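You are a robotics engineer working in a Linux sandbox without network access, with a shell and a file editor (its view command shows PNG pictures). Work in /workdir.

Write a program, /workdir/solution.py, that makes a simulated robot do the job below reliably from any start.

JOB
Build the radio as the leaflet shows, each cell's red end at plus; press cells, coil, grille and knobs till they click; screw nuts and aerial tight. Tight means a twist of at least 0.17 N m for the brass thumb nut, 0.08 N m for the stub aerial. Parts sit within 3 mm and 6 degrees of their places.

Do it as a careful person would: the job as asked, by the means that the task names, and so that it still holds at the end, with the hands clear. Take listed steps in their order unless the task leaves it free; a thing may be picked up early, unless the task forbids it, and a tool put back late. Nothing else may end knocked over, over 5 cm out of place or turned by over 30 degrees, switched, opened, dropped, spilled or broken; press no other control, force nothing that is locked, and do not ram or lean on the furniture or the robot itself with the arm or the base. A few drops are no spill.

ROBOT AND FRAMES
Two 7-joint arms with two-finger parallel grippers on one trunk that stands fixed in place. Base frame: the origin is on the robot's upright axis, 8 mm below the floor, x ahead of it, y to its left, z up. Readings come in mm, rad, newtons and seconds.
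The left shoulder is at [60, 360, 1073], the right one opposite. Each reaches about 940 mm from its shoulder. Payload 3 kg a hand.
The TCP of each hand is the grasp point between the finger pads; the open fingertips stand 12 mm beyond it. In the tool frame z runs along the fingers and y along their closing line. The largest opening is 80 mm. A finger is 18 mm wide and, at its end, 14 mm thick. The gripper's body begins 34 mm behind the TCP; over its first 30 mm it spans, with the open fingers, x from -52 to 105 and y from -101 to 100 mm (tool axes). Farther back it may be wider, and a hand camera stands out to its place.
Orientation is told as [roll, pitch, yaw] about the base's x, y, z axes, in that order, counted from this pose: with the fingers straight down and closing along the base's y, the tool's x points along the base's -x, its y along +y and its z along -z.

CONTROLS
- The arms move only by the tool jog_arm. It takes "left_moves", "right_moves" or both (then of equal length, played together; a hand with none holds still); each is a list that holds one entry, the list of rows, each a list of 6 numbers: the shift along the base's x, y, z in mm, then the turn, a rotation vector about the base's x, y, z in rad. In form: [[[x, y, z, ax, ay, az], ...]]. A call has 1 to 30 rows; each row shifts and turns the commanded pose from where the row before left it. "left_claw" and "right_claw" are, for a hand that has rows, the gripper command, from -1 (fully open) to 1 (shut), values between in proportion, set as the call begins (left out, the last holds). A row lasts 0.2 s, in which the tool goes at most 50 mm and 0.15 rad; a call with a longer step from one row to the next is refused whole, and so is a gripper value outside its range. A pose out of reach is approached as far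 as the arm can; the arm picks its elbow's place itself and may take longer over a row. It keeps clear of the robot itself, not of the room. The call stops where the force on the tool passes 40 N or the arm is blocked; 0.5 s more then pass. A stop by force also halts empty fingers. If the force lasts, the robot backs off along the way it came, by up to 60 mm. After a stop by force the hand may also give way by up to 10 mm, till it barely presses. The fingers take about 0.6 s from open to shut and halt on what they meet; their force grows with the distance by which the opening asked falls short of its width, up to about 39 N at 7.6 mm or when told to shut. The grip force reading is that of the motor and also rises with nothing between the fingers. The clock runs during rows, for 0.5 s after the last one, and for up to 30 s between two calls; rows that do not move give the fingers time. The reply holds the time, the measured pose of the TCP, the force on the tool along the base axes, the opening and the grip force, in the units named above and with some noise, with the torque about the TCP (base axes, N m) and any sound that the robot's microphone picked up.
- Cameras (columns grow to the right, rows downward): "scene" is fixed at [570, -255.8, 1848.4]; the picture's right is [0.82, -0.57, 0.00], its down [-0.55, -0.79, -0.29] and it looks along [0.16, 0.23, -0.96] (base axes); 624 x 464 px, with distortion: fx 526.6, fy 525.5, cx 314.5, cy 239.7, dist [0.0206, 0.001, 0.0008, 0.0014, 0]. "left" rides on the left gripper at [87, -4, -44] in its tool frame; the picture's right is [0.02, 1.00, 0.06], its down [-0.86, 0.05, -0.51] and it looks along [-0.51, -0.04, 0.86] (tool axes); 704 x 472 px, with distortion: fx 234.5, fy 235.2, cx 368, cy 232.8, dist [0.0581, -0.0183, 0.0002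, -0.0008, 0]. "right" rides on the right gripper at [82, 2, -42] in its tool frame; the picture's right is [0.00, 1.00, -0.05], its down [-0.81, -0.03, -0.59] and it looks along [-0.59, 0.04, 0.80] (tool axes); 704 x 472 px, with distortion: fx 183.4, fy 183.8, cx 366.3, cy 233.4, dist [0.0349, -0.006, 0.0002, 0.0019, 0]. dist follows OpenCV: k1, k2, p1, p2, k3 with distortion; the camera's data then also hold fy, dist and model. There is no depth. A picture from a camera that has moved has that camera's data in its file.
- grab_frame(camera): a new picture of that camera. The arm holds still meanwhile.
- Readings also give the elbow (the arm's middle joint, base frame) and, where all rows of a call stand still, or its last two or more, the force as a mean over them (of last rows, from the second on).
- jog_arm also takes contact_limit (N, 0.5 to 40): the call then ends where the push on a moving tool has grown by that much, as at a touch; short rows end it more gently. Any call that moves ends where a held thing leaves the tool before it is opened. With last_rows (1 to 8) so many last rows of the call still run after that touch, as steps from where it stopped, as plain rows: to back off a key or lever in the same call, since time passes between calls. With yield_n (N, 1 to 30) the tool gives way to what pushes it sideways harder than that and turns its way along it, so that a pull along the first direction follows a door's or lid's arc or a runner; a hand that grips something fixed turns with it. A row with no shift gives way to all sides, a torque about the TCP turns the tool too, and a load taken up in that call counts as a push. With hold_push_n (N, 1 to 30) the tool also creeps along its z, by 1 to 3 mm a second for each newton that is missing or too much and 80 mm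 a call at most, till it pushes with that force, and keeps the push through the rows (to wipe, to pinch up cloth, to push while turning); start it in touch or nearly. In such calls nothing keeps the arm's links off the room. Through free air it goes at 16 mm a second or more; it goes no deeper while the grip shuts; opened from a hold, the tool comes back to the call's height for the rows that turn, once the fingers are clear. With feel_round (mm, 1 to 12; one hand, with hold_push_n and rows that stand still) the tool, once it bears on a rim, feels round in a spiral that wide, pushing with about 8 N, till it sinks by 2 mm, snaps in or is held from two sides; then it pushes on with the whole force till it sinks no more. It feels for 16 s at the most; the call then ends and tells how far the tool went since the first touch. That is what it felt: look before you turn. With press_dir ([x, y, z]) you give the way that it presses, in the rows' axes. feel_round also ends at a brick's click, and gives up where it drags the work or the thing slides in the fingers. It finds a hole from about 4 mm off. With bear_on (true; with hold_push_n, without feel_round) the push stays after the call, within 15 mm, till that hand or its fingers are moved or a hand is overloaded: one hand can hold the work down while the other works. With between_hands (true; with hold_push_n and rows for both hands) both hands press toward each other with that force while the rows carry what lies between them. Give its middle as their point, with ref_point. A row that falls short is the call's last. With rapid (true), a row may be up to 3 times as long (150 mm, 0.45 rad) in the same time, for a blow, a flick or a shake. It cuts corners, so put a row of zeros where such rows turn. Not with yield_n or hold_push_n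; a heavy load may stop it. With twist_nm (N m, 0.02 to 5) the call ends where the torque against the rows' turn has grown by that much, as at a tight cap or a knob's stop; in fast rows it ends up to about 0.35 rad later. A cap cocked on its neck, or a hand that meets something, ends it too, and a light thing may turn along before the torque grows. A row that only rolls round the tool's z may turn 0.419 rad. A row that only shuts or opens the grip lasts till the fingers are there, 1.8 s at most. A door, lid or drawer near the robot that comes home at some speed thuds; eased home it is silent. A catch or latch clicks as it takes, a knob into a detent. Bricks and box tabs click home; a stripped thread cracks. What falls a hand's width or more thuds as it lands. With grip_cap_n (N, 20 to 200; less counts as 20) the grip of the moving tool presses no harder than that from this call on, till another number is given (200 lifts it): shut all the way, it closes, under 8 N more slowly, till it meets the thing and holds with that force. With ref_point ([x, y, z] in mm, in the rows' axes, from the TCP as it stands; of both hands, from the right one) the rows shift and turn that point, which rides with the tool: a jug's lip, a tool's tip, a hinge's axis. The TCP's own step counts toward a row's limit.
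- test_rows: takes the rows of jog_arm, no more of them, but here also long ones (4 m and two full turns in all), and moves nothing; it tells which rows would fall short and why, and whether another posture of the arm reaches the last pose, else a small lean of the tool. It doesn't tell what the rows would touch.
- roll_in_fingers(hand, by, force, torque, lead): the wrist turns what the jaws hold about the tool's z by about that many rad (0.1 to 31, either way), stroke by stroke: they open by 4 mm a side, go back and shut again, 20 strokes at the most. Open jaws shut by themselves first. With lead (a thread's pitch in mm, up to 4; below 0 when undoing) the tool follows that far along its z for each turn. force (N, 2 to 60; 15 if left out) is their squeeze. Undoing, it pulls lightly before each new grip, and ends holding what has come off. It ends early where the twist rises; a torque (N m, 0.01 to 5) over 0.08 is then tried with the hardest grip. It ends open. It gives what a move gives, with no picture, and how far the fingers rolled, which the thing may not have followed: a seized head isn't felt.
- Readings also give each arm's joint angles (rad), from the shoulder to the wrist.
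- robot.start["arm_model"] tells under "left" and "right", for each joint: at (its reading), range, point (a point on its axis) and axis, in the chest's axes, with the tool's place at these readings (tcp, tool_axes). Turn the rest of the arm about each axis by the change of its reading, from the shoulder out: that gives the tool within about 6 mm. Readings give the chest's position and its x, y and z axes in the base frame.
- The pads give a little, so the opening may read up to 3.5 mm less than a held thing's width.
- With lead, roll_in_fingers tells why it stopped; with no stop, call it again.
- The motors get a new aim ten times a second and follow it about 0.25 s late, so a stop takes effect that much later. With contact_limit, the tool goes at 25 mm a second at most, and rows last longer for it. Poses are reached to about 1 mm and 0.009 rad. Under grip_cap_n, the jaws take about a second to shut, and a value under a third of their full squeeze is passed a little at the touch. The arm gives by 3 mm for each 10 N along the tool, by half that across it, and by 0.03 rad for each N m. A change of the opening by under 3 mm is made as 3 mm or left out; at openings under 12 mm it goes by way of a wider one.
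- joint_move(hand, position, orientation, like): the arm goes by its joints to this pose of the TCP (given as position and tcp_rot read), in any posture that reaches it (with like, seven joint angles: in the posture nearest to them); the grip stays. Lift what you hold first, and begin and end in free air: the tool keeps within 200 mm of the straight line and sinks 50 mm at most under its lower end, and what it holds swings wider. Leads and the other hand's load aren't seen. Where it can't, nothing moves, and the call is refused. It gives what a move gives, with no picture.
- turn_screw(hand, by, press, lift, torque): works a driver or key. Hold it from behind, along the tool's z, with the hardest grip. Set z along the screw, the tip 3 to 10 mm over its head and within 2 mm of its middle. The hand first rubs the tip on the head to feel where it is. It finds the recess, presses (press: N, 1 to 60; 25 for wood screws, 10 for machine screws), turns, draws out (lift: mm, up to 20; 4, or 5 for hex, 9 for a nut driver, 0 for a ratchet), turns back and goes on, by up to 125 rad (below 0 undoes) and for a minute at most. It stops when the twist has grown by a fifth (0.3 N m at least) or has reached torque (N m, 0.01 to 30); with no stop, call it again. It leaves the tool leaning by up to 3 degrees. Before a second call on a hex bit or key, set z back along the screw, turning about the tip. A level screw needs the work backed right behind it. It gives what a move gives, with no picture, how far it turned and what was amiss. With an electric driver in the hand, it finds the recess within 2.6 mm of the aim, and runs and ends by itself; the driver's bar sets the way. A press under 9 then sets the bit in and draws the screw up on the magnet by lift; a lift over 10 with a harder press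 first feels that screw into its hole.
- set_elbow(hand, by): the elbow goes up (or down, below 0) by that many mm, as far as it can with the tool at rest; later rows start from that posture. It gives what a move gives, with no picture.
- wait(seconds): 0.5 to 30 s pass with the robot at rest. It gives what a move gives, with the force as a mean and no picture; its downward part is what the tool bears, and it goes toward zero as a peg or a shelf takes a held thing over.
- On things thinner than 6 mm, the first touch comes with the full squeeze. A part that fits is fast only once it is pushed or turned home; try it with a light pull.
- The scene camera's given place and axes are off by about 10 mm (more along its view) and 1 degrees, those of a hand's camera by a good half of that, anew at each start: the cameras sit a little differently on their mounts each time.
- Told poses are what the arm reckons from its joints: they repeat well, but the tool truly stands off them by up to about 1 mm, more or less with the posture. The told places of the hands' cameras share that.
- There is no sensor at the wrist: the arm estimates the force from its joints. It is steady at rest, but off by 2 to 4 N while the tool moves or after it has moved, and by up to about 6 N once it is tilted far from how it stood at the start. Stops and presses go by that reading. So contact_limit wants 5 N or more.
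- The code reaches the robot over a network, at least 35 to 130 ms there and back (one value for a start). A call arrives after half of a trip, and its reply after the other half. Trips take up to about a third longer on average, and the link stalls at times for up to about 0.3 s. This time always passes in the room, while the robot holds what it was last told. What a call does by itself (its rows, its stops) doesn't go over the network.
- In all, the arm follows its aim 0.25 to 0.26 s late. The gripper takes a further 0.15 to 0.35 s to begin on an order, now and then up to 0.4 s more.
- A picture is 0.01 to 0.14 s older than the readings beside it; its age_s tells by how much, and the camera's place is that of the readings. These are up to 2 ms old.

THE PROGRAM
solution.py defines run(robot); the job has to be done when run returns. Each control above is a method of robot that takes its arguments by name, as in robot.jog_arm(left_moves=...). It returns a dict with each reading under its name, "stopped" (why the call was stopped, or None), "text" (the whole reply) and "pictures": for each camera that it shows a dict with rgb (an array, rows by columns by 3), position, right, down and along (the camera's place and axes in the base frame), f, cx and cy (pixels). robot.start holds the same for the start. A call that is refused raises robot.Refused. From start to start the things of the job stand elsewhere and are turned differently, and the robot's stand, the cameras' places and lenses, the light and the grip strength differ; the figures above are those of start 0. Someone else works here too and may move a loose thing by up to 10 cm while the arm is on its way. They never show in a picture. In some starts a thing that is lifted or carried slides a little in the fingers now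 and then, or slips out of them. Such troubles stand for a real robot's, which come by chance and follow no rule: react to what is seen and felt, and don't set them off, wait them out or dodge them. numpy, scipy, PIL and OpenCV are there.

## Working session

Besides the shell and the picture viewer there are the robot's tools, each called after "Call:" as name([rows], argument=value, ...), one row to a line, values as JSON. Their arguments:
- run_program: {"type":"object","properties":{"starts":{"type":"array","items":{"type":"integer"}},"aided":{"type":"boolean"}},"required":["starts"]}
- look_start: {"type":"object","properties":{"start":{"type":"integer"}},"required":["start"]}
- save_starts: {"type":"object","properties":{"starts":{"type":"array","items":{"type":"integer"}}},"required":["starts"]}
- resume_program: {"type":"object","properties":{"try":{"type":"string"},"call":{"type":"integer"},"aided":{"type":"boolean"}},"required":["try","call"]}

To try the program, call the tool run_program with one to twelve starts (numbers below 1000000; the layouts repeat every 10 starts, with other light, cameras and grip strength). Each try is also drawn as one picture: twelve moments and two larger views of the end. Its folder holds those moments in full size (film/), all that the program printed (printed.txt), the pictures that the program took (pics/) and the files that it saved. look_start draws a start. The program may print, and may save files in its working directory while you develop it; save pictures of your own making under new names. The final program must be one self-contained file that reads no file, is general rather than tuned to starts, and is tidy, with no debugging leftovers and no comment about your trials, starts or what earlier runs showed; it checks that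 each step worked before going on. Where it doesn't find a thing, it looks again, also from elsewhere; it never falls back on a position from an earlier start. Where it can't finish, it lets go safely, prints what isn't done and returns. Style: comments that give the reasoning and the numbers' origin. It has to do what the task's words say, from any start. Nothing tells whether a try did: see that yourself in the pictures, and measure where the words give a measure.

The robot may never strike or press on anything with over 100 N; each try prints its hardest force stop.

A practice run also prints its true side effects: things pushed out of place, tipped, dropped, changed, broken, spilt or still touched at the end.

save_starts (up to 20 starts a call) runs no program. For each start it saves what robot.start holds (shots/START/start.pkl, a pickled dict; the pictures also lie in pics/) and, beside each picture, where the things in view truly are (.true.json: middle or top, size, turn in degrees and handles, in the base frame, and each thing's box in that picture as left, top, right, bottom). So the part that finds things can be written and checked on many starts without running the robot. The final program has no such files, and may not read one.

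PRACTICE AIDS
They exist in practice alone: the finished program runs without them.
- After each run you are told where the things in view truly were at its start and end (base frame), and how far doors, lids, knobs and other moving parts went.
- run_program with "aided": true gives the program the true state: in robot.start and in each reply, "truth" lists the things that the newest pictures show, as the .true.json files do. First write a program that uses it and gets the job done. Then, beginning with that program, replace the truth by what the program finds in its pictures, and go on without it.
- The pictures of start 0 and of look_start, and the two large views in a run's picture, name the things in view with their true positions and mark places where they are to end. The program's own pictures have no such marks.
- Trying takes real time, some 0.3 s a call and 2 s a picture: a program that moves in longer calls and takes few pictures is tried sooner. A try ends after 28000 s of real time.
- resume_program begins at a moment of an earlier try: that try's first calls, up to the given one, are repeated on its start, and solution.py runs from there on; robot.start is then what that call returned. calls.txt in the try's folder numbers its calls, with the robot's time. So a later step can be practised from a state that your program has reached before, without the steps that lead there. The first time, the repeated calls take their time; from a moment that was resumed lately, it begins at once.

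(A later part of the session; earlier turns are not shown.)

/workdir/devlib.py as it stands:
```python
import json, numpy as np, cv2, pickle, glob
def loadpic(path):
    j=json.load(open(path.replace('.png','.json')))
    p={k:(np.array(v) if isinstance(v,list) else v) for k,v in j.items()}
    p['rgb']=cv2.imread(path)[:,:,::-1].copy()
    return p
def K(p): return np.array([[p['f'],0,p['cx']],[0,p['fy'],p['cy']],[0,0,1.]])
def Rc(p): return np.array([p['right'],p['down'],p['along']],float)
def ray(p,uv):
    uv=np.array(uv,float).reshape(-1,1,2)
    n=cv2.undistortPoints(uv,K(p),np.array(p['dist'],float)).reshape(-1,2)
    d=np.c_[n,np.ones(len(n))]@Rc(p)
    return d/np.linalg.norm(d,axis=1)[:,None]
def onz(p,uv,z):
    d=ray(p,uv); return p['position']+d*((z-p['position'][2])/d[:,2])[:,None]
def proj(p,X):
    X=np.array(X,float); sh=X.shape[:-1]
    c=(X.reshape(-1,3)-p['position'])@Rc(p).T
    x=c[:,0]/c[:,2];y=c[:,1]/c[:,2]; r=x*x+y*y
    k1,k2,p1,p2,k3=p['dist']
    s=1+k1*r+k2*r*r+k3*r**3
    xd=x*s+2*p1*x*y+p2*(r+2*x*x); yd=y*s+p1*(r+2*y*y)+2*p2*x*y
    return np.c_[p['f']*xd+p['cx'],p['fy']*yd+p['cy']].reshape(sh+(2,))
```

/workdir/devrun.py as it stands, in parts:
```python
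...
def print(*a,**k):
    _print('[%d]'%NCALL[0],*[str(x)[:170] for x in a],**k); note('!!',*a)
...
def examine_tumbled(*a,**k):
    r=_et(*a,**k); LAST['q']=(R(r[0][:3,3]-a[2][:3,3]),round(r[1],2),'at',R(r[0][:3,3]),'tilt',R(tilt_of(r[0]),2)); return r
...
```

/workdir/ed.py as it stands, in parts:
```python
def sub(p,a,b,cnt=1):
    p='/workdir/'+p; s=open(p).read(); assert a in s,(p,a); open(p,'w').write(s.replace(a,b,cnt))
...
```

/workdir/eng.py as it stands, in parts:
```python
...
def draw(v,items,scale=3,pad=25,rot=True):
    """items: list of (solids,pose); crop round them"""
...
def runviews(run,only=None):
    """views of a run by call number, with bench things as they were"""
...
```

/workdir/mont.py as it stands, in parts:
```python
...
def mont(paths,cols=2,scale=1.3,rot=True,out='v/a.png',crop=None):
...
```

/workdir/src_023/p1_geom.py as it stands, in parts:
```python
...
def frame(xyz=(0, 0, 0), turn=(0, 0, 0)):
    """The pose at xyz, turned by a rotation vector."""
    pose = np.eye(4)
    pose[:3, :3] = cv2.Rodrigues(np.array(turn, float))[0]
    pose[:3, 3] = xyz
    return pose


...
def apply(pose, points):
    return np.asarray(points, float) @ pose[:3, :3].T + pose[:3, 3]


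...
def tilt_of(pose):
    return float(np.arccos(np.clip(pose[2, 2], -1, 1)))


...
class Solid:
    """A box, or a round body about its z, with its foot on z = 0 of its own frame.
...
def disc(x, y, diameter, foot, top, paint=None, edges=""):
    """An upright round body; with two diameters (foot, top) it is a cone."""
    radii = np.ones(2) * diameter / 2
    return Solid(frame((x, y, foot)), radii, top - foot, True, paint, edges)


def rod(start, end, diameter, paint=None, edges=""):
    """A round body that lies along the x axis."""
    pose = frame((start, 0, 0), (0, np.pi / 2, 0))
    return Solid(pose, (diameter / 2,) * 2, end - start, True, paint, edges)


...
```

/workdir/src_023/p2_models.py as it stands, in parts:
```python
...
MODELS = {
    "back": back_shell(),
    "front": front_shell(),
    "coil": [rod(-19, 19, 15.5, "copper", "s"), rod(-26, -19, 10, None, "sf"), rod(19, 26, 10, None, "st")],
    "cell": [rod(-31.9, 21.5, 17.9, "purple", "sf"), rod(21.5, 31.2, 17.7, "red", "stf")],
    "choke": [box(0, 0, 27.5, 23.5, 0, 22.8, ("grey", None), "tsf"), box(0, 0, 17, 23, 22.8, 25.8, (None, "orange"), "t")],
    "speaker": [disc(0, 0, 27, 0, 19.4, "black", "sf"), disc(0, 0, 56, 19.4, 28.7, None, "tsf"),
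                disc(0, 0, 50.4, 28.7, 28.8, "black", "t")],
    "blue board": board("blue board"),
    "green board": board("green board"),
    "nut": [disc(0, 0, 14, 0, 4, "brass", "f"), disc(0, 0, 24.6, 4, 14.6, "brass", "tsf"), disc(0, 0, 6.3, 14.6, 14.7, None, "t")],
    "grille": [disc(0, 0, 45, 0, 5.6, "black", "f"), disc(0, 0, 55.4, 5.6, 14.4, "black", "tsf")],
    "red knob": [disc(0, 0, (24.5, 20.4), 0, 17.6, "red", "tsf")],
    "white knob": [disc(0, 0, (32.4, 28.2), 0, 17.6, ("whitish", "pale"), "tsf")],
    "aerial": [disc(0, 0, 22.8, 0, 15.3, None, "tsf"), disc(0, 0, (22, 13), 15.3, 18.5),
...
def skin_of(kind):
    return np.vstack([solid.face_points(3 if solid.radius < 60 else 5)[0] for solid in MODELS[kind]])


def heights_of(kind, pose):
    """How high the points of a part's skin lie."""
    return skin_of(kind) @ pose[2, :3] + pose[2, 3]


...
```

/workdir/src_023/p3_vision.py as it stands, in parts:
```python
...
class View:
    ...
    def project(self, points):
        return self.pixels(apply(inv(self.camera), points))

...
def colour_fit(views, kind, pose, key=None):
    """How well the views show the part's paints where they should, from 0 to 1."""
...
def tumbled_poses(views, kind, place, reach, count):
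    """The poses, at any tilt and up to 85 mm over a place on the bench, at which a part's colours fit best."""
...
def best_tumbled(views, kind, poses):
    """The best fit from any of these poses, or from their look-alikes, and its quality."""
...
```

```bash
cd /workdir && cat src/p8_build.py; cat devrun.py; cat ex7.py t3.py; cat eng.py
```

```text
# ---------------------------------------------------------------- building

# A part that doesn't go in is lifted and tried again a little aside, since rubbing it round
# would drag the light radio along. The tightest holes leave about 0.7 mm of play.
ASIDE = [np.zeros(3)] * 2 + [radius * np.array([np.cos(angle), np.sin(angle), 0])
                             for radius in (0.9, 1.8) for angle in np.arange(5) * 0.8 * np.pi + radius]
PITCH = 1.0  # of both threads
# What counts as tight (N m), and the twist asked for: well over that, as the arm only estimates it.
TWISTS = {"nut": (0.17, 0.3), "aerial": (0.08, 0.13)}
ATTEMPTS = 7


class Builder(Workshop):
    """Builds the radio, step by step."""

    # ---- taking up a part

    def seating(self, step, grip, cloud):
        """The best of the part's equal poses in its seat for this grip, and its cost."""
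        lift = 0 if step.finish == "screw" else step.rests
        return cheapest([step.seat @ flat(0, 0, 0, turn) for turn in seat_turns(step.kind)], lambda seat: self.cost(
            grip.hand, raised(self.back.pose @ seat @ grip.local, lift), grip.width + 2, cloud))

    def plan(self, step, thing):
        """The best grip that serves both to take and to fit the part, its cost, and all that serve to fit it."""
        cloud, options = self.bench.cloud(thing), []
        for hand in SIDE:
            grips = grips_for(hand, GRIPS[step.kind])
            # A round part can be seated with any heading, whichever it was taken with.
            seats = [self.seating(step, grip, cloud)[1] for grip in (grips[:1] if thing.outline.is_round else grips)]
            options += [(grip, cost) for grip, cost in zip(grips, itertools.cycle(seats)) if cost < np.inf]
        best, cost = cheapest(options, lambda option: option[1] + self.taking_cost(option[0], thing.pose, cloud))
        # A part with hardly room for the fingers beside it is better moved first.
        return best[0] if best and cost - best[1] < 8 else None, cost, [grip for grip, _ in options]

    def choose(self, step):
        """A part for this step and a grip, after bringing the part to where it can be taken."""
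        for _ in range(6):
            parts = self.bench.loose(step.kind)
            if not parts:
                raise Trouble(f"the {step.kind} isn't to be seen")
            # Whatever has fallen is stood on the bench first, since it may lie in the way.
            fallen = [thing for thing in self.bench.things[1:] if not thing.fitted and self.bench.is_tumbled(thing)]
            if fallen:
                self.shift(fallen[0], self.serving_grips(fallen[0], self.back.pose))
                continue
            thing, grip, _, later = min(((thing, *self.plan(step, thing)) for thing in parts), key=lambda plan: plan[2])
            if grip:
                return thing, grip
            if not later or step.kind == "front" and self.reach_cost(self.back.pose, 0) == np.inf:
                self.place_radio()
            elif step.kind == "front":
                self.draw_front(thing, later)
            else:
                self.shift(thing, later)
        raise Trouble(f"the {step.kind} can't be taken where it lies")

    def check_inside(self, hand):
        """Before the radio is shut, checks that the parts that merely lie in it are still in their places."""
        views = [self.look_from(hand, tool_pose(self.back.place + UP * 150, bearing(hand, self.back.place) + turn))
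                 for turn in (-0.7, 0.7)]
        self.measure_radio(views, 5)
        for thing in [thing for thing in self.bench.things if thing.fitted and not thing.fitted.finish]:
            seat = thing.local
            if not self.measure_seated(views, thing, seat, 0) or self.height_over(thing, seat) > 2.5:
                self.todo.insert(0, thing.fitted)
                self.lose(thing)
            thing.local = seat

    def already_in(self, step):
        """A part that rests in this step's guides, as after a slip right over them, and a grip for it."""
        for thing, turn in itertools.product(self.bench.loose(step.kind), seat_turns(step.kind)):
            off = inv(self.back.pose @ step.seat @ flat(0, 0, 0, turn)) @ thing.pose
            askew = tilt_of(off) if thing.outline.is_round else length(turn_between(np.eye(4), off))
            if length(off[:2, 3]) < 2 and off[2, 3] < step.rests + 2 and askew < 0.07:
                cloud = self.bench.cloud(thing)
                grip, _ = cheapest(fitting_grips(step.kind),
                                   lambda grip: self.cost(grip.hand, thing.pose @ grip.local, grip.width, cloud))
                if grip:
                    return thing, grip, step.seat @ flat(0, 0, 0, turn)
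        return None

    # ---- putting it in

    def height_over(self, thing, seat):
        return thing.place[2] - (self.back.pose @ seat)[2, 3]

    def insert(self, step, thing, hand, seat):
        """Lowers the held part until it rests in its guides."""
        arms = self.arms
        for aside in ASIDE:
            self.travel(hand, raised(self.back.pose @ seat @ inv(thing.local), step.entry + slide_of(step.kind)))
            view = self.bench.look(hand)
            self.check_hold(hand, view)
            if step.kind != "front":  # that hides the radio, which was measured just before
                self.measure_radio([view], 4)
            goal = frame(aside + UP * (step.entry + 2.5)) @ self.back.pose @ seat @ inv(thing.local)
            self.go(hand, goal, step=6)
            arms.settle(hand, goal)
            self.lower(hand, step.entry - step.rests + 4)
            self.push(hand, 6)
            if step.finish == "screw":
                # Turned back a little under a push, a thread's mouth settles onto the stud.
                turns = [arms.aim[hand] @ frame(turn=(0, 0, -angle)) for angle in (0.13, 0.26, 0.39, 0.26, 0.13, 0, 0, 0)]
                arms.jog(hand, turns, hold_push_n=9, press_dir=[0, 0, -1])
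            # Heights are known to about 1 mm, and a part that has missed its guides stands 4 mm higher.
            if self.height_over(thing, seat) < step.rests + 2.3 and not self.has_slipped(hand):
                return
            self.go(hand, raised(arms.aim[hand], step.entry + 6 - min(self.height_over(thing, seat), step.entry)), step=6)
        raise Trouble(f"the {step.kind} doesn't go into its place")

    def press(self, thing, hand):
        """Presses the part with the shut fingertips, ever harder, until it is heard to snap home."""
        arms, top = self.arms, thing.outline.middle[2] + thing.outline.height / 2
        above = tool_pose(thing.place + UP * (top + TIP + 6), heading_of(arms.aim[hand]))
        self.go(hand, raised(arms.aim[hand], above[2, 3] - arms.aim[hand][2, 3]), above, step=10)
        if not arms.snaps:
            arms.set_opening(hand, 0)
            self.lower(hand, 20)
        # Push fits take 5 to about 25 N. The force reading may be 4 N off, so the last steps go on
        # past the control's 30 N by the arm's give, about 2.5 N each.
        for force in (12, 18, 24, 30, None, None):
            if not arms.snaps and force:
                self.push(hand, force, rows=8)
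            elif not arms.snaps:
                self.push(hand, 30, rows=3)
                arms.jog(hand, [raised(arms.aim[hand], -3)] * 3)
        if not arms.snaps:
            raise Trouble(f"the {thing.kind} doesn't click")

    def screw(self, thing, hand, seat, grip):
        """Turns the part down its thread until it is tight."""
        arms, (tight, twist) = self.arms, TWISTS[thing.kind]
        heading, before = heading_of(arms.aim[hand]), self.height_over(thing, seat)
        self.held[hand] = None
        thing.put(thing.pose, self.on_radio)
        # Under a light squeeze the pads slide round the thin aerial before the twist is felt, so it grows each time.
        for squeeze in range(22, 60, 5):
            # The hand follows the pitch blindly, so it is given no more turns than leave the fingertips free.
            turns = np.clip(self.height_over(thing, seat) / PITCH + 1, 1.5, 3)
            stop = arms.roll(hand, by=float(2 * np.pi * turns), lead=PITCH, force=squeeze, torque=twist)
            self.go(hand, tool_pose(arms.aim[hand][:3, 3], heading))
            view = self.bench.look(hand)
            self.measure_radio([view], 3)
            if not self.measure_seated([view], thing, seat, max(0, self.height_over(thing, seat) - turns * PITCH / 2)):
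                self.lose(thing)
            height = self.height_over(thing, seat)
            reached = re.search(r"at about ([\d.]+) N m", stop)
            if height < 2 and ("torque asked" in stop or reached and float(reached[1]) > 1.3 * tight):
                return
            if height > 2 and height > before - 0.7:
                raise Trouble(f"the {thing.kind} doesn't run down its thread")
            before = height
            goal = tool_pose(thing.place + UP * grip.local[2, 3], heading)
            self.go(hand, goal)
            arms.settle(hand, goal)
        raise Trouble(f"the {thing.kind} doesn't get tight")

    def measure_seated(self, views, thing, seat, height):
        """Measures how high a part stands in its seat, beginning at height. Returns whether it is there."""
        tip = 1e-6 if thing.outline.is_round else 0.01
        pose, support = fit_model(views, thing.solids, raised(self.back.pose @ seat, height), (0, 0, 4),
                                  (0.5, 0.5, 4, tip), thing)
        if support > 0.35:
            thing.put(pose, self.on_radio)
        return support > 0.35

    def bring(self, step):
        """Takes a part for this step and lowers it into its guides."""
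        thing, grip = self.choose(step)
        if step.kind == "front":
            self.check_inside(grip.hand)
        seat, _ = self.seating(step, grip, self.bench.cloud(thing))
        if seat is None:
            raise Trouble(f"the hand doesn't reach the place of the {step.kind}")
        self.take(thing, grip)
        self.arms.snaps = 0
        self.insert(step, thing, grip.hand, seat)
        if step.finish != "screw":
            self.release(grip.hand, 4 if step.kind == "cell" else 6, self.on_radio)  # the cells lie close together
        return thing, grip, seat

    def fit(self, step):
        found = self.already_in(step)
        thing, grip, seat = found or self.bring(step)
        hand = grip.hand
        if found:
            (self.take if step.finish == "screw" else self.approach)(thing, grip)
        if step.finish == "screw":
            self.screw(thing, hand, seat, grip)
        elif step.finish == "press":
            self.press(thing, hand)
        self.go(hand, within_reach(hand, raised(self.arms.aim[hand], 65), FULL_STRETCH))
        if not step.finish and (not self.measure_seated([self.bench.look(hand)], thing, seat, 0)
                                or self.height_over(thing, seat) > 2.5):
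            self.lose(thing)
        thing.put(self.back.pose @ seat, self.on_radio)
        thing.fitted, self.arms.snaps = step, 0

    # ---- the whole job

    def let_go(self):
        """Puts down what the hands hold and lifts them clear."""
        for hand in SIDE:
            thing = self.held[hand]
            if thing and self.has_slipped(hand):
                self.held[hand] = None
                # The hand runs on by some 45 mm before the slip is noticed.
                self.bench.strike_off(thing, 45 * unit(self.home.get(thing.kind, thing.pose)[:3, 3] - thing.place))
            elif thing:
                self.put_back(hand)
            if self.arms.aim[hand][2, 3] < self.bench.level + 130:
                if self.arms.state[hand + "_grip_force"] > 10:
                    self.arms.set_opening(hand, self.arms.opening(hand) + 6)
                lift = self.bench.level + 130 - self.arms.aim[hand][2, 3]
                self.arms.move(hand, within_reach(hand, raised(self.arms.aim[hand], lift), FULL_STRETCH), step=20)

    def attempt(self, action):
        """Tries an action several times, clearing up and looking again in between."""
        for round_ in range(ATTEMPTS):
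            try:
                if round_:
                    self.let_go()
                if round_ and self.bench.things:
                    self.take_stock(round_ - 1)
                return action(round_)
            except (Trouble, self.arms.robot.Refused) as trouble:
                print(f"Trying again: {trouble}.")
        raise Trouble("no attempt worked")

    def build(self):
        self.attempt(self.survey)
        self.attempt(lambda _: self.place_radio())
        while self.todo:
            self.attempt(lambda _: self.fit(self.todo[0]))
            self.todo.pop(0)


def run(robot):
    builder = Builder(robot)
    for part in (builder.build, builder.let_go, lambda: [builder.park(hand) for hand in SIDE]):
        try:
            part()
        except (Trouble, robot.Refused) as trouble:
            print(f"Given up: {trouble}.")
    print("Not fitted: " + ", ".join(step.kind for step in builder.todo) if builder.todo else "The radio is built.")


# ---- dev only
import pickle, json, os, time, traceback
def extra(r): return ' | '.join(l for l in r['text'].split('\n') if l.strip() and not re.match(r'(left_|right_|chest|left j|right j|time)',l))
def brief(r,h):
    return '%s j%s %s rpy %s F %s op %s g %s %s'%(r['time'],np.round(r[h+'_joint angles'][:3],1).tolist(),r[h+'_position'],r[h+'_tcp_rot'],r[h+'_wrist_force'],r[h+'_opening'],r[h+'_grip_force'],extra(r)[:260])
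_call=Arms.call; NCALL=[0]; LOG=open('log.txt','w')
def _logged(self,control,**a):
    r=_call(self,control,**a); NCALL[0]+=1
    h=a.get('hand') or a.get('camera') or ('left' if 'left_moves' in a else 'right')
    rows=a.get(h+'_moves'); o={k:(round(v,2) if isinstance(v,float) else v) for k,v in a.items() if not k.endswith('_moves') and k not in('press_dir','hand','camera')}
    LOG.write('%d %s %s %s %s -> %s\n'%(NCALL[0],control[:4],h,'%dr %s'%(len(rows[0]),np.round(np.sum(rows[0],0),2).tolist()) if rows else '',o or '',brief(r,h) if control!='grab_frame' and 'time' in r else '')); LOG.flush()
    return r
Arms.call=_logged
_print=print
def note(*a): _print('   # [%d]'%NCALL[0],*a,file=LOG); LOG.flush()
def print(*a,**k):
    _print('[%d]'%NCALL[0],*[str(x)[:170] for x in a],**k); note('!!',*a)
_look=Bench.look
def _look2(self,hand):
    v=_look(self,hand)
    pickle.dump(dict(tool=v.tool,opening=self.arms.opening(hand),hand=hand,mount=v.lens.mount,colour=v.lens.bench_colour,level=self.level,bias=v.lens.bias,things=[(t.kind,t.pose,bool(t.fitted),isinstance(t.carrier,functools.partial)) for t in self.things]),open('view%04d.pkl'%NCALL[0],'wb'))
    return v
Bench.look=_look2
def snap(B):
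    b=B.bench
    pickle.dump(dict(n=NCALL[0],aim=B.arms.aim,lenses={h:(l.mount,l.bench_colour,l.bias) for h,l in B.arms.lenses.items()},level=b.level,clutter=b.clutter,bare=b.bare,home=B.home,things=[(t.kind,t.pose,t.fitted and tuple(t.fitted)) for t in b.things],todo=[tuple(s) for s in B.todo]),open('snap%04d.pkl'%NCALL[0],'wb'))
def restore(B,d):
    b=B.bench; NCALL[0]=d['n']; B.arms.aim=d['aim']; b.level=d['level']; b.clutter=d['clutter']; b.bare=d['bare']
    b.ground=Ground([],*WORK_AREA,b.level,5); B.todo=[Step(*s) for s in d['todo']]; B.home=d['home']
    for h,(m,c,z) in d['lenses'].items(): L=B.arms.lenses[h]; L.mount=m; L.bench_colour=c; L.bias=z
    for k,p,f in d['things']:
        t=Thing(k,p); b.things.append(t)
        if f: t.fitted=Step(*f); t.put(p,B.on_radio)
R=lambda x,n=1: np.round(x,n).tolist()
def _wrap(cls,name,before=None,after=None):
    f=getattr(cls,name)
    def g(self,*a,**k):
        m=before(self,*a,**k) if before else None
        r=f(self,*a,**k)
        if after: after(self,m,r,*a,**k)
        return r
    setattr(cls,name,g)
LAST={}
_fm=fit_model
def fit_model(*a,**k):
    r=_fm(*a,**k); LAST['s']=(LAST.get('s',[])+[round(r[1],2)])[-3:]; return r
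_ex=examine
def examine(*a,**k):
    r=_ex(*a,**k); LAST['q']=(R(r[0][:3,3]-a[2][:3,3]),round(r[1],2)); return r
_cal=calibrate
def calibrate(*a):
    r=_cal(*a); LAST['c']=round(r[2],2); return r
_et=examine_tumbled
def examine_tumbled(*a,**k):
    r=_et(*a,**k); LAST['q']=(R(r[0][:3,3]-a[2][:3,3]),round(r[1],2),'at',R(r[0][:3,3]),'tilt',R(tilt_of(r[0]),2)); return r
_wrap(Bench,'refit',None,lambda s,m,r,v,t,reach: (reach!=4 or LAST['q'][1]<.4) and note('refit',t.kind,*LAST['q']))
_wrap(Builder,'find_at',None,lambda s,m,r,k,p: note('FIND',k,R(p,0),r,*LAST['q'][1:]))
_wrap(Bench,'review',None,lambda s,m,r,v: note('REVIEW missing',s.missing(),'new',[(t.kind,*map(int,t.place[:2])) for t in r]))
_wrap(Builder,'learn_lens',None,lambda s,m,r,h,*a: note('calibrated',h,R(s.arms.lenses[h].mount[:3,3]),R(r[0][:3,3]),LAST['c']))
_wrap(Builder,'check_hold',lambda s,h,v:s.held[h].pose,lambda s,m,r,h,v: note('hold',R((inv(v.tool)@s.held[h].pose-inv(v.tool)@m)[:3,3]),R(turn_between(m,s.held[h].pose),3),LAST['s']))
_wrap(Builder,'measure_radio',lambda s,*a:s.back.pose,lambda s,m,r,*a: note('radio',R(s.back.place-m[:3,3]),LAST['s'][-1]))
_wrap(Builder,'measure_seated',None,lambda s,m,r,v,t,seat,h: note('seated',t.kind,R((inv(s.back.pose@seat)@t.pose)[:3,3]),LAST['s'][-1]))
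_wrap(Builder,'take',lambda s,t,g: note('take',t.kind,g.hand,R(t.place,0),'lean',R(lean_of(t.pose@g.local),2),R(lean_of(g.local),2),R(g.local[:3,3])),lambda s,m,r,t,g: note('took',g.width,s.arms.opening(g.hand)))
_wrap(Builder,'shift',lambda s,t,*a: note('SHIFT',t.kind,R(t.place,0)),lambda s,m,r,t,*a: note('shifted to',R(t.place,0)))
_wrap(Builder,'clear_the_way',None,lambda s,m,r,t,*a: note('GOAL',t.kind,R(t.place,0),'->',R(r[0][:3,3],0)))
_wrap(Builder,'fit',lambda s,st:(snap(s),note('STEP',st.kind,'cpu',round(time.process_time()))))
_wrap(Builder,'place_radio',lambda s:snap(s))
_wrap(Builder,'height_over',None,lambda s,m,r,t,seat: LAST.get('h')!=round(r,1) and (LAST.update(h=round(r,1)),note('height',t.kind,R((inv(s.back.pose@seat)@t.pose)[:3,3]))))
_wrap(Builder,'insert',lambda s,*a:LAST.update(n=NCALL[0]),lambda s,m,r,st,*a: note('INSERTED',st.kind,'calls',NCALL[0]-LAST['n']))
def resume(path):
    def build(self):
        restore(self,pickle.load(open(path,'rb')))
        if len(self.todo)==len(STEPS): self.attempt(lambda _: self.place_radio())
        while self.todo:
            self.attempt(lambda _: self.fit(self.todo[0])); self.todo.pop(0)
    Builder.build=build


# dev: turn parts upside down by pretending that they are, then look at them
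def flip_for_real(B,kind):
    t=min(B.bench.loose(kind),key=lambda t:t.place[0]); h=heights_of(kind,np.eye(4)).max()
    saved=(Bench.refit,Builder.check_hold,PINCHES[kind],GRIPS[kind],globals()['examine_tumbled'],getattr(Bench,'check_side',None))
    Bench.refit=lambda *a:True; Builder.check_hold=lambda *a:None; globals()['examine_tumbled']=lambda v,k,p,*a:(p,1); Bench.check_side=lambda *a:None
    if kind=='speaker': PINCHES[kind]=[((0,0,5),ALL_ROUND,56)]; GRIPS[kind]=[((0,0,28),ALL_ROUND,27)]
    t.put(t.pose@frame((0,0,h),(np.pi,0,0)))
    try: B.shift(t,fitting_grips(kind))
    finally: Bench.refit,Builder.check_hold,PINCHES[kind],GRIPS[kind],globals()['examine_tumbled'],Bench.check_side=saved
    t.put(t.pose@frame((0,0,h),(np.pi,0,0)))
    hand=min(SIDE,key=lambda hand: length(t.place-SHOULDER[hand]))
    B.arms.set_opening(hand,70); B.look_round(hand,t.place,25); print('FLIPPED',kind,R(t.place,0))
    for hh in (105,40): B.look_from(hand,tool_pose(np.r_[t.place[:2],B.bench.level+hh+h],bearing(hand,t.place)))
def build(self):
    restore(self,pickle.load(open(SNAP,'rb')))
    for kind in ('nut','red knob','white knob','grille','speaker','choke'):
        try: flip_for_real(self,kind)
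        except Trouble as e: print(e); self.let_go()
    snap(self)
Builder.build=build
SNAP='/workdir/runs/024_start1108/snap0064.pkl'
import glob,json,os,copy
_src=''.join(open(f).read() for f in sorted(glob.glob('/workdir/src/p[1-9]*.py')))
exec(compile(_src,'src','exec'))
import devlib
R0=np.diag([-1.,1,-1])
@functools.cache
def told_mount(start,h):
    import pickle
    d=pickle.load(open(f'/workdir/shots/{start}/start.pkl','rb'))
    T=frame(d[h+'_position']);T[:3,:3]=Rotation.from_euler('xyz',d[h+'_tcp_rot']).as_matrix()@R0
    return View(d['pictures'][h],Lens(),T,80).on_tool
def loadview(path,start,mounts,opening=80):
    h=path[:-4].split('_')[-1]; p=devlib.loadpic(path)
    v=View(p,mounts[h],np.eye(4),opening); v.hand=h; v.tool=v.on_tool@inv(told_mount(start,h)); v.on_tool=told_mount(start,h); v.name=path.split('/')[-1][:-4]; return v
def draw(v,items,scale=3,pad=25,rot=True):
    """items: list of (solids,pose); crop round them"""
    v=copy.copy(v); v.others=[o for o in v.others if not any(np.allclose(o[2],p) for _,p in items)]
    px=[Outline(v,s,p).pixels(inv(v.camera)@p) for s,p in items]; A=np.vstack(px)
    if not len(A): A=np.array([[300,200],[400,300.]])
    lo=np.maximum(A.min(0)-pad,0).astype(int);hi=np.minimum(A.max(0)+pad,v.shape).astype(int)
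    im=np.clip(v.image[lo[1]:hi[1],lo[0]:hi[0],::-1]*1.25,0,255).astype(np.uint8)
    if scale>20: scale=scale/max(hi-lo)
    im=cv2.resize(im,None,fx=scale,fy=scale,interpolation=cv2.INTER_CUBIC)
    for q in np.vstack(px):
        c=((q-lo+.5)*scale-.5); cv2.circle(im,tuple((c*16).astype(int)),12,(0,255,255),-1,cv2.LINE_AA,4)
    return cv2.rotate(im,cv2.ROTATE_180) if rot else im
def runviews(run,only=None):
    """views of a run by call number, with bench things as they were"""
    import pickle
    d=glob.glob(f'/workdir/runs/{run}*')[0]; P=[p for p in sorted(glob.glob(d+'/pics/*.png'),key=lambda p:int(p.split('/')[-1].split('_')[0])) if not p.split('/')[-1].startswith('000_')]
    K=sorted(glob.glob(d+'/view*.pkl')); P=P[len(P)-len(K):]; out={}
    for p,k in zip(P,K):
        n=int(k[-8:-4])
        if only is not None and n not in only: continue
        m=pickle.load(open(k,'rb')); L=Lens(); L.mount=m['mount']; L.bench_colour=m['colour']; L.bias=m.get('bias',np.zeros(3))
        v=View(devlib.loadpic(p),L,m['tool'],m['opening']); v.hand=m['hand']; v.level=m['level']; v.path=p
        v.things=[]
        for kind,pose,f,held in m['things']:
            t=Thing(kind,pose); t.fitted=f; t.held=held; v.things.append(t)
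        v.others=[(t,t.solids,t.pose) for t in v.things]; out[n]=v
    return out
class _FakeRobot:
    start={h+k:v for h in SIDE for k,v in (('_position',[450,470*SIDE[h],1020]),('_tcp_rot',[0,0,0]),('_opening',80))}
def snapB(run,n):
    import pickle
    d=pickle.load(open(glob.glob(f'/workdir/runs/{run}*/snap{n:04d}.pkl')[0],'rb')); B=Builder(_FakeRobot()); b=B.bench
    B.arms.aim=d['aim']; b.level=d['level']; b.clutter=d['clutter']; b.bare=d['bare']; b.ground=Ground([],*WORK_AREA,b.level,5)
    for k,p,f in d['things']:
        t=Thing(k,p); b.things.append(t)
        if f and k!='back': t.fitted=Step(*f); t.put(p,lambda: b.things[0].pose)
    B.todo=[Step(*s) for s in d['todo']]; B.home=d.get('home',{})
    return B
```

```bash
cd /workdir && cat show.py tum1.py; ls runs/; ls runs/025_start1108 | head -100 | tr '\n' ' '; cat runs/025_start1108/printed.txt
```

```text
from eng import *; from mont import mont; import sys
def show(run,ns,kinds=None,size=640,cols=3,raw=False,pad=25):
    V=runviews(run); ims=[]
    for n in ns:
        k=min(V,key=lambda m:abs(m-n)); v=V[k]
        if raw or not v.things: im=cv2.rotate(cv2.imread(v.path),cv2.ROTATE_180); im=cv2.resize(im,None,fx=size/704,fy=size/704,interpolation=cv2.INTER_CUBIC)
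        else: im=draw(v,[(t.solids,t.pose) for t in v.things if (t.kind in kinds if kinds else t.held or t.fitted or t.kind=='back')],size,pad)
        cv2.putText(im,str(k),(3,16),0,.6,(0,255,255),2); ims.append(im)
    mont(ims,cols,1,rot=False)
if __name__=='__main__':
    a=sys.argv; o=dict(x.split('=') for x in a[2:] if '=' in x)
    show(a[1],[int(x) for x in a[2:] if '=' not in x],o['k'].split(',') if 'k' in o else None,int(o.get('s',640)),int(o.get('c',3)),'raw' in o,int(o.get('p',25)))
from eng import *; import pickle,sys,time; from mont import mont
ims=[]
for run in sys.argv[1].split(','):
    D=pickle.load(open(glob.glob(f'runs/{run}*/drops.pkl')[0],'rb'))
    known=[]
    for kind,place,ns,truth in D:
        if len(sys.argv)>2 and kind not in sys.argv[2].split(','): continue
        V=runviews(run,ns); views=[V[n] for n in ns]; t0=time.time()
        for v in views: v.others+=known
        P=tumbled_poses(views,kind,place,90,24); t1=time.time()
        pose,q=best_tumbled(views,kind,P)
        print(run,kind,'mid',np.round(apply(pose,OUTLINES[kind].middle)),'tilt %.2f'%tilt_of(pose),'q %.2f'%q,'t %.1f %.1f'%(t1-t0,time.time()-t1))
        if q>.45: known.append((object(),MODELS[kind],pose))
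        v=max(views,key=lambda v:len(Outline(v,MODELS[kind],pose).points))
        im=draw(v,[(MODELS[kind],pose)],260,30); cv2.putText(im,kind,(3,16),0,.5,(0,255,255),1); ims.append(im)
mont(ims,7,1,rot=False)
002_start1
003_start10
004_start10
006_start10
007_start20020
008_start0
008_start1
008_start11
008_start17
008_start2
008_start3
008_start4
008_start5
008_start6
008_start7
008_start8
008_start9
009_start3
010_start3
011_start3
012_start3
013_start3
014_start3
015_start3
016_start3
017_start3
018_start3
019_start3
020_start0
020_start1
021_start2
021_start4
021_start6
022_start0
022_start3
022_start4
022_start5
022_start6
022_start7
022_start8
022_start9
023_start3
023_start4
023_start5
023_start6
023_start7
023_start9
024_start1100
024_start1101
024_start1102
024_start1103
024_start1104
024_start1105
024_start1106
024_start1107
024_start1108
024_start1109
024_start1111
024_start1112
025_start1108
calls.txt film film.png log.txt pics printed.txt snap0391.pkl solution.py view0068.pkl view0071.pkl view0080.pkl view0085.pkl view0094.pkl view0102.pkl view0105.pkl view0108.pkl view0111.pkl view0115.pkl view0118.pkl view0122.pkl view0125.pkl view0133.pkl view0138.pkl view0148.pkl view0156.pkl view0159.pkl view0162.pkl view0165.pkl view0169.pkl view0172.pkl view0177.pkl view0180.pkl view0188.pkl view0193.pkl view0202.pkl view0212.pkl view0215.pkl view0218.pkl view0221.pkl view0225.pkl view0228.pkl view0233.pkl view0236.pkl view0245.pkl view0250.pkl view0259.pkl view0267.pkl view0270.pkl view0273.pkl view0276.pkl view0280.pkl view0283.pkl view0288.pkl view0291.pkl view0300.pkl view0305.pkl view0313.pkl view0321.pkl view0324.pkl view0327.pkl view0330.pkl view0334.pkl view0337.pkl view0341.pkl view0344.pkl view0353.pkl view0358.pkl view0367.pkl view0375.pkl view0378.pkl view0381.pkl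 view0384.pkl view0388.pkl view0391.pkl [111] FLIPPED nut [587.0, -15.0, 742.0]
[165] FLIPPED red knob [569.0, 44.0, 745.0]
[221] FLIPPED white knob [553.0, 105.0, 745.0]
[276] FLIPPED grille [659.0, -255.0, 742.0]
[330] FLIPPED speaker [571.0, -196.0, 756.0]
[384] FLIPPED choke [660.0, 196.0, 753.0]
[393] Not fitted: coil, cell, cell, choke, speaker, green board, blue board, front, nut, nut, grille, red knob, white knob, aerial
```

```bash
cd /workdir && cat > flip0.py <<'E'
from eng import *; from mont import mont
V=runviews('025')
S={'nut':[102,105,108,111,115,118],'red knob':[156,159,162,165,169,172],'white knob':[212,215,218,221,225,228],'grille':[267,270,273,276,280,283],'speaker':[321,324,327,330,334,337],'choke':[375,378,381,384,388,391]}
if __name__=='__main__':
  ims=[]
  for kind,ns in S.items():
    for n in ns:
        v=V[n]; t=[t for t in v.things if t.kind==kind and tilt_of(t.pose)>2][0]
        px=v.project(apply(t.pose,skin_of(kind))); c=(px.min(0)+px.max(0))/2; r=max(px.max(0)-px.min(0))/2+10
        im=cv2.getRectSubPix(v.image[:,:,::-1].copy(),(int(2*r),int(2*r)),tuple(c)); im=cv2.resize(np.clip(im*1.3,0,255).astype(np.uint8),(220,220),interpolation=cv2.INTER_CUBIC)
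        ims.append(cv2.rotate(im,cv2.ROTATE_180))
  mont(ims,6,1,rot=False)
E
timeout 300 python3 -u flip0.py
```

```text
(no output)
```

View /workdir/v/a.png

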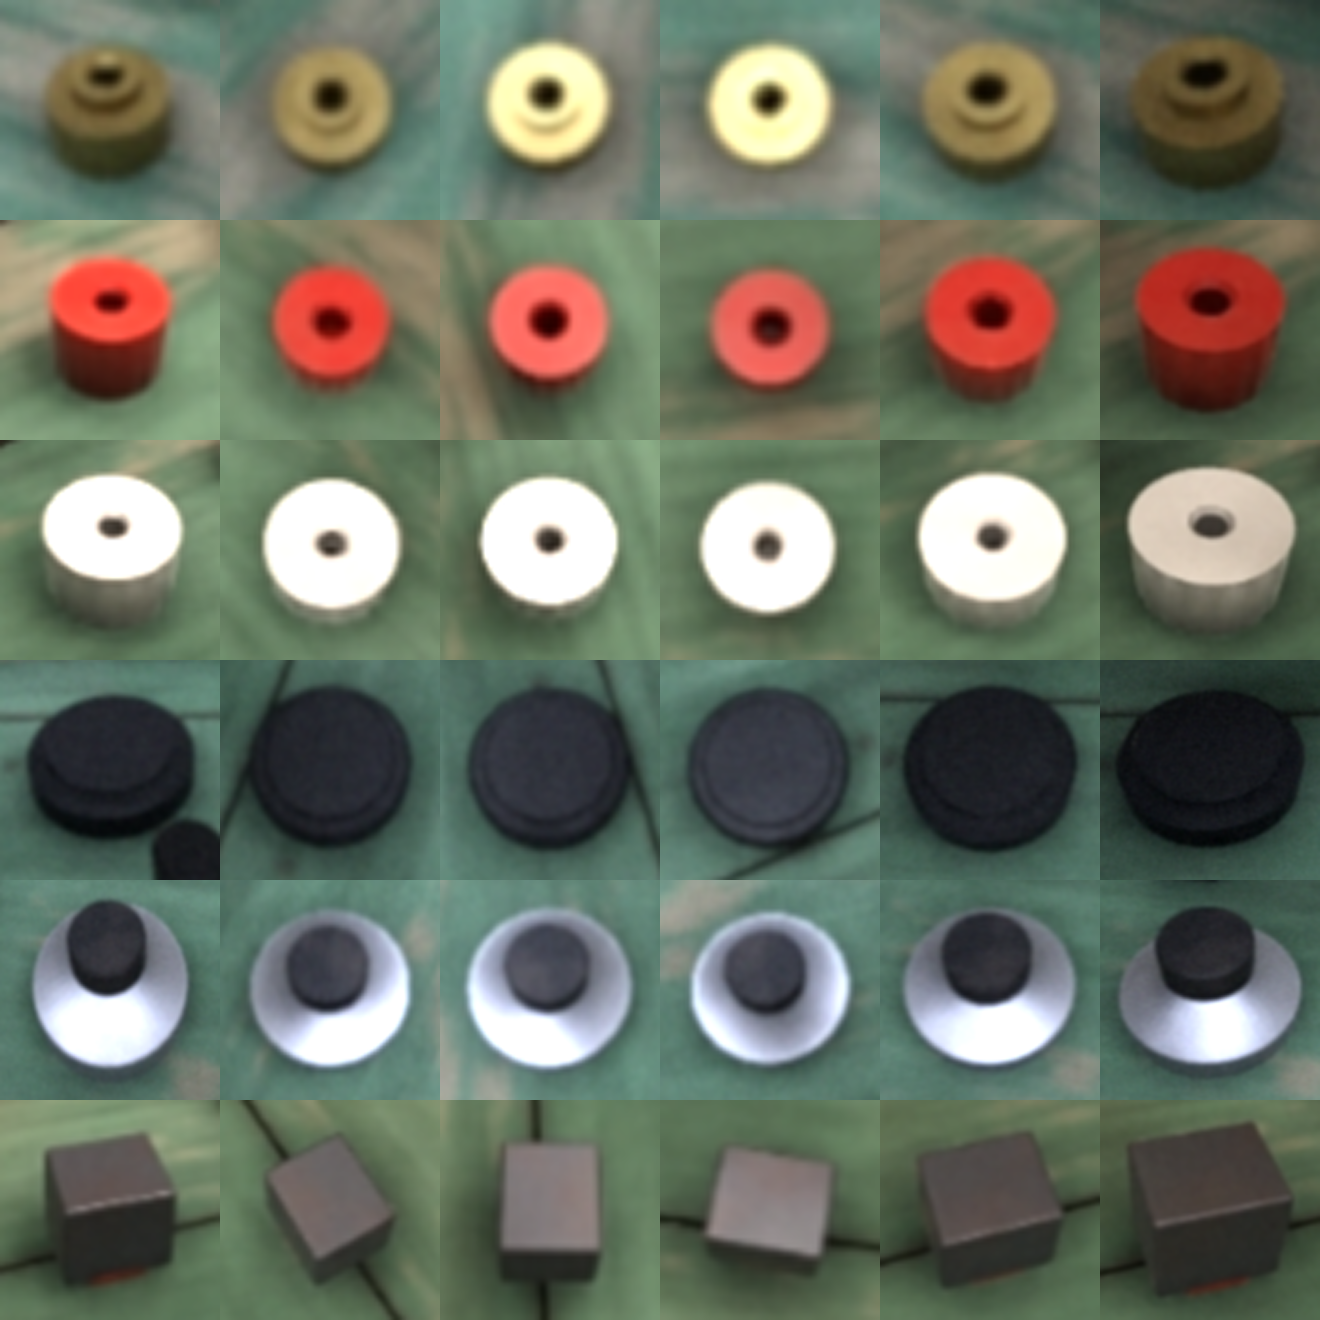

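```bash
cd /workdir && cat > flip1.py <<'E'
from flip0 import *; import time,sys
ims=[]
for kind,ns in S.items():
    if len(sys.argv)>1 and kind not in sys.argv[1].split(','): continue
    views=[V[n] for n in ns[:4]]
    t=[t for t in views[0].things if t.kind==kind and tilt_of(t.pose)>2][0]
    for v in views: v.others=[o for o in v.others if not np.allclose(o[2],t.pose)]
    place=np.r_[t.place[:2]+(10,-15),v.level]; t0=time.time()
    P=tumbled_poses(views,kind,place,90,24)
    pose,q=best_tumbled(views,kind,P,v.level) if best_tumbled.__code__.co_argcount>3 else best_tumbled(views,kind,P)
    print(kind,'true',np.round(t.place),'found',np.round(pose[:3,3],1),'tilt %.2f'%tilt_of(pose),'q %.2f'%q,'foot %.1f'%(heights_of(kind,pose).min()-v.level),'t %.1f'%(time.time()-t0))
    p2,q2=examine_tumbled(views,kind,t.pose,3); print('   from truth',np.round(p2[:3,3],1),'tilt %.2f q %.2f'%(tilt_of(p2),q2),'col %.2f'%colour_fit(views,kind,p2),'foot %.1f'%(heights_of(kind,p2).min()-v.level))
    for n in (0,5): ims.append(draw(V[ns[n]] if n==0 else (lambda w:(setattr(w,'others',[]),w)[1])(V[ns[n]]),[(MODELS[kind],p2)],300,10))
mont(ims,4,1,rot=False)
E
timeout 500 python3 -u flip1.py
```

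```text
nut true [587. -15. 742.] found [585.8 -15.  722.9] tilt 0.02 q 0.69 foot -4.4 t 2.0
   from truth [586.1 -15.1 741.5] tilt 3.13 q 0.61 col 0.84 foot -0.5
red knob true [569.  44. 745.] found [569.1  44.2 744.7] tilt 3.12 q 0.80 foot -0.4 t 1.9
   from truth [569.1  44.2 744.6] tilt 3.12 q 0.80 col 0.94 foot -0.4
white knob true [553. 105. 745.] found [553.3 104.3 744.3] tilt 3.12 q 0.81 foot -0.8 t 2.8
   from truth [553.3 104.3 744.3] tilt 3.12 q 0.80 col 0.93 foot -0.8
grille true [ 659. -255.  742.] found [ 659.2 -255.6  723.6] tilt 0.01 q 0.78 foot -4.0 t 2.1
   from truth [ 659.2 -255.7  743.3] tilt 3.14 q 0.65 col 0.98 foot 1.5
speaker true [ 571. -196.  756.] found [ 571.1 -196.1  756.1] tilt 3.14 q 0.67 foot 0.0 t 2.4
   from truth [ 571.1 -196.1  756.1] tilt 3.14 q 0.67 col 0.80 foot 0.0
choke true [660. 196. 753.] found [625.9 114.6 748.4] tilt 2.71 q 0.37 foot -7.4 t 6.2
   from truth [659.6 195.7 752.7] tilt 3.13 q 0.84 col 1.00 foot -0.4
```

View /workdir/v/a.png

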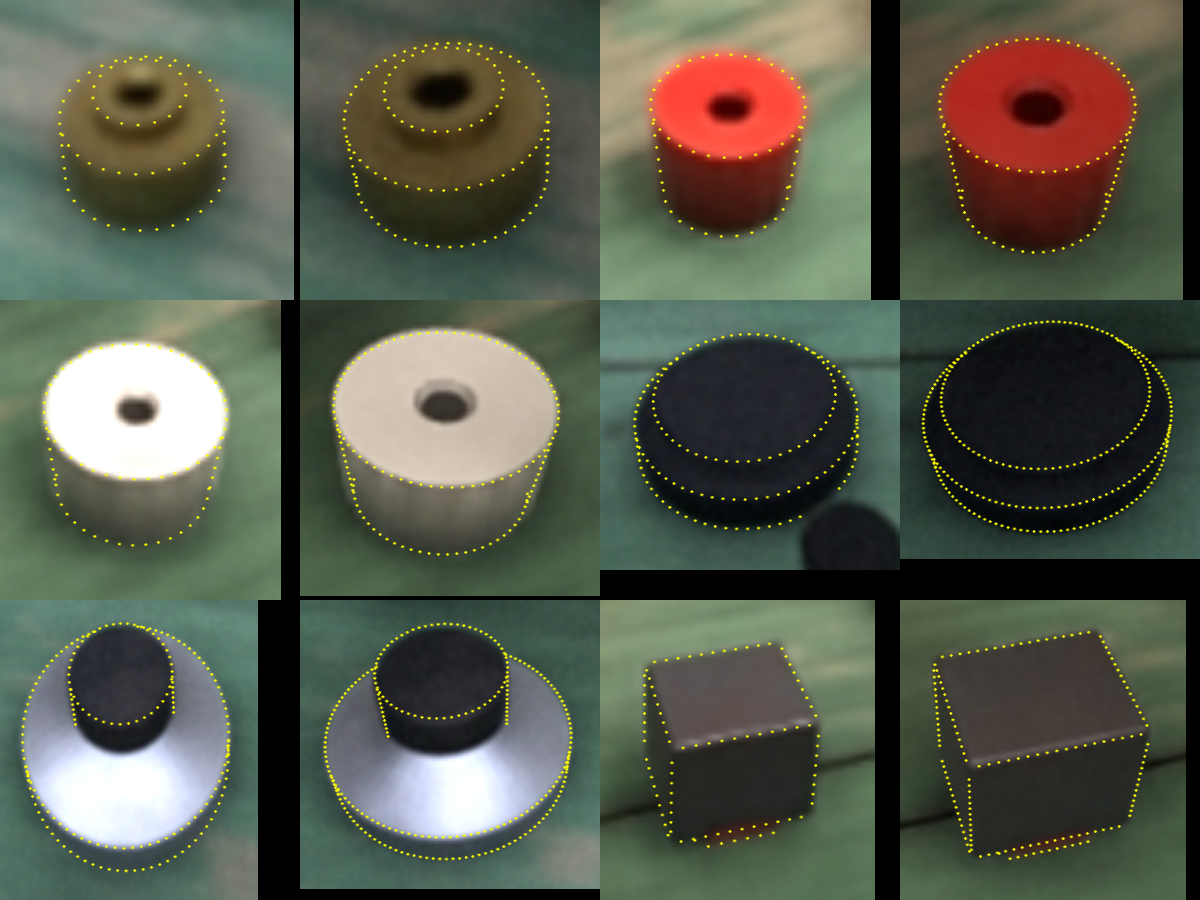

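```bash
cd /workdir && cat ed.py && cp -r src src_ctx6 && python3 - <<'E'
from ed import *
sub('src/p1_geom.py','''def rod(start''','''def socket(diameter):
    """The mouth of a hole in a part's underside."""
    return Solid(frame(turn=(np.pi, 0, 0)), (diameter / 2,) * 2, 0.1, True, None, "n")


def rod(start''')
sub('src/p2_models.py','''    "speaker": [disc(0, 0, 27, 0, 19.4, "black", "sf"), disc(0, 0, 56, 19.4, 28.7, None, "tsf"),
                disc(0, 0, 50.4, 28.7, 28.8, "black", "t")],''','''    "speaker": [disc(0, 0, 27, 0, 10.5, "black", "tsf"), disc(0, 0, (26, 56), 10.5, 19.4),
                disc(0, 0, 56, 19.4, 28.7, None, "tsf"), disc(0, 0, 50.4, 28.7, 28.8, "black", "t")],''')
sub('src/p2_models.py','''    "nut": [disc(0, 0, 14, 0, 4, "brass", "f"), disc(0, 0, 24.6, 4, 14.6, "brass", "tsf"), disc(0, 0, 6.3, 14.6, 14.7, None, "t")],''','''    "nut": [socket(7.7), disc(0, 0, 14, 0, 4, "brass", "tf"), disc(0, 0, 24.6, 4, 14.6, "brass", "tsf"),
            disc(0, 0, 6.3, 14.6, 14.7, None, "t")],''')
sub('src/p2_models.py','''"red knob": [disc(0, 0, (24.5''','''"red knob": [socket(8.6), disc(0, 0, (24.5''')
sub('src/p2_models.py','''"white knob": [disc(0, 0, (32.4''','''"white knob": [socket(8.6), disc(0, 0, (32.4''')
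E
timeout 500 python3 -u flip1.py "nut,red knob,white knob,speaker"
```

```text
def sub(p,a,b,cnt=1):
    p='/workdir/'+p; s=open(p).read(); assert a in s,(p,a); open(p,'w').write(s.replace(a,b,cnt))
def between(p,a,b,new):
    p='/workdir/'+p; s=open(p).read(); i=s.index(a); j=s.index(b,i) if b else len(s); open(p,'w').write(s[:i]+new+s[j:])
nut true [587. -15. 742.] found [585.8 -15.  722.9] tilt 0.02 q 0.69 foot -4.5 t 2.1
   from truth [586.1 -15.  741.6] tilt 3.13 q 0.61 col 0.83 foot -0.4
red knob true [569.  44. 745.] found [569.   44.2 744.7] tilt 3.12 q 0.80 foot -0.3 t 2.0
   from truth [569.   44.2 744.7] tilt 3.12 q 0.80 col 0.94 foot -0.4
white knob true [553. 105. 745.] found [553.3 104.3 744.3] tilt 3.12 q 0.81 foot -0.8 t 2.8
   from truth [553.3 104.4 744.3] tilt 3.12 q 0.80 col 0.93 foot -0.8
speaker true [ 571. -196.  756.] found [ 571.1 -196.1  755.9] tilt 3.14 q 0.74 foot -0.2 t 2.5
   from truth [ 571.1 -196.1  755.9] tilt 3.14 q 0.73 col 0.86 foot -0.2
```

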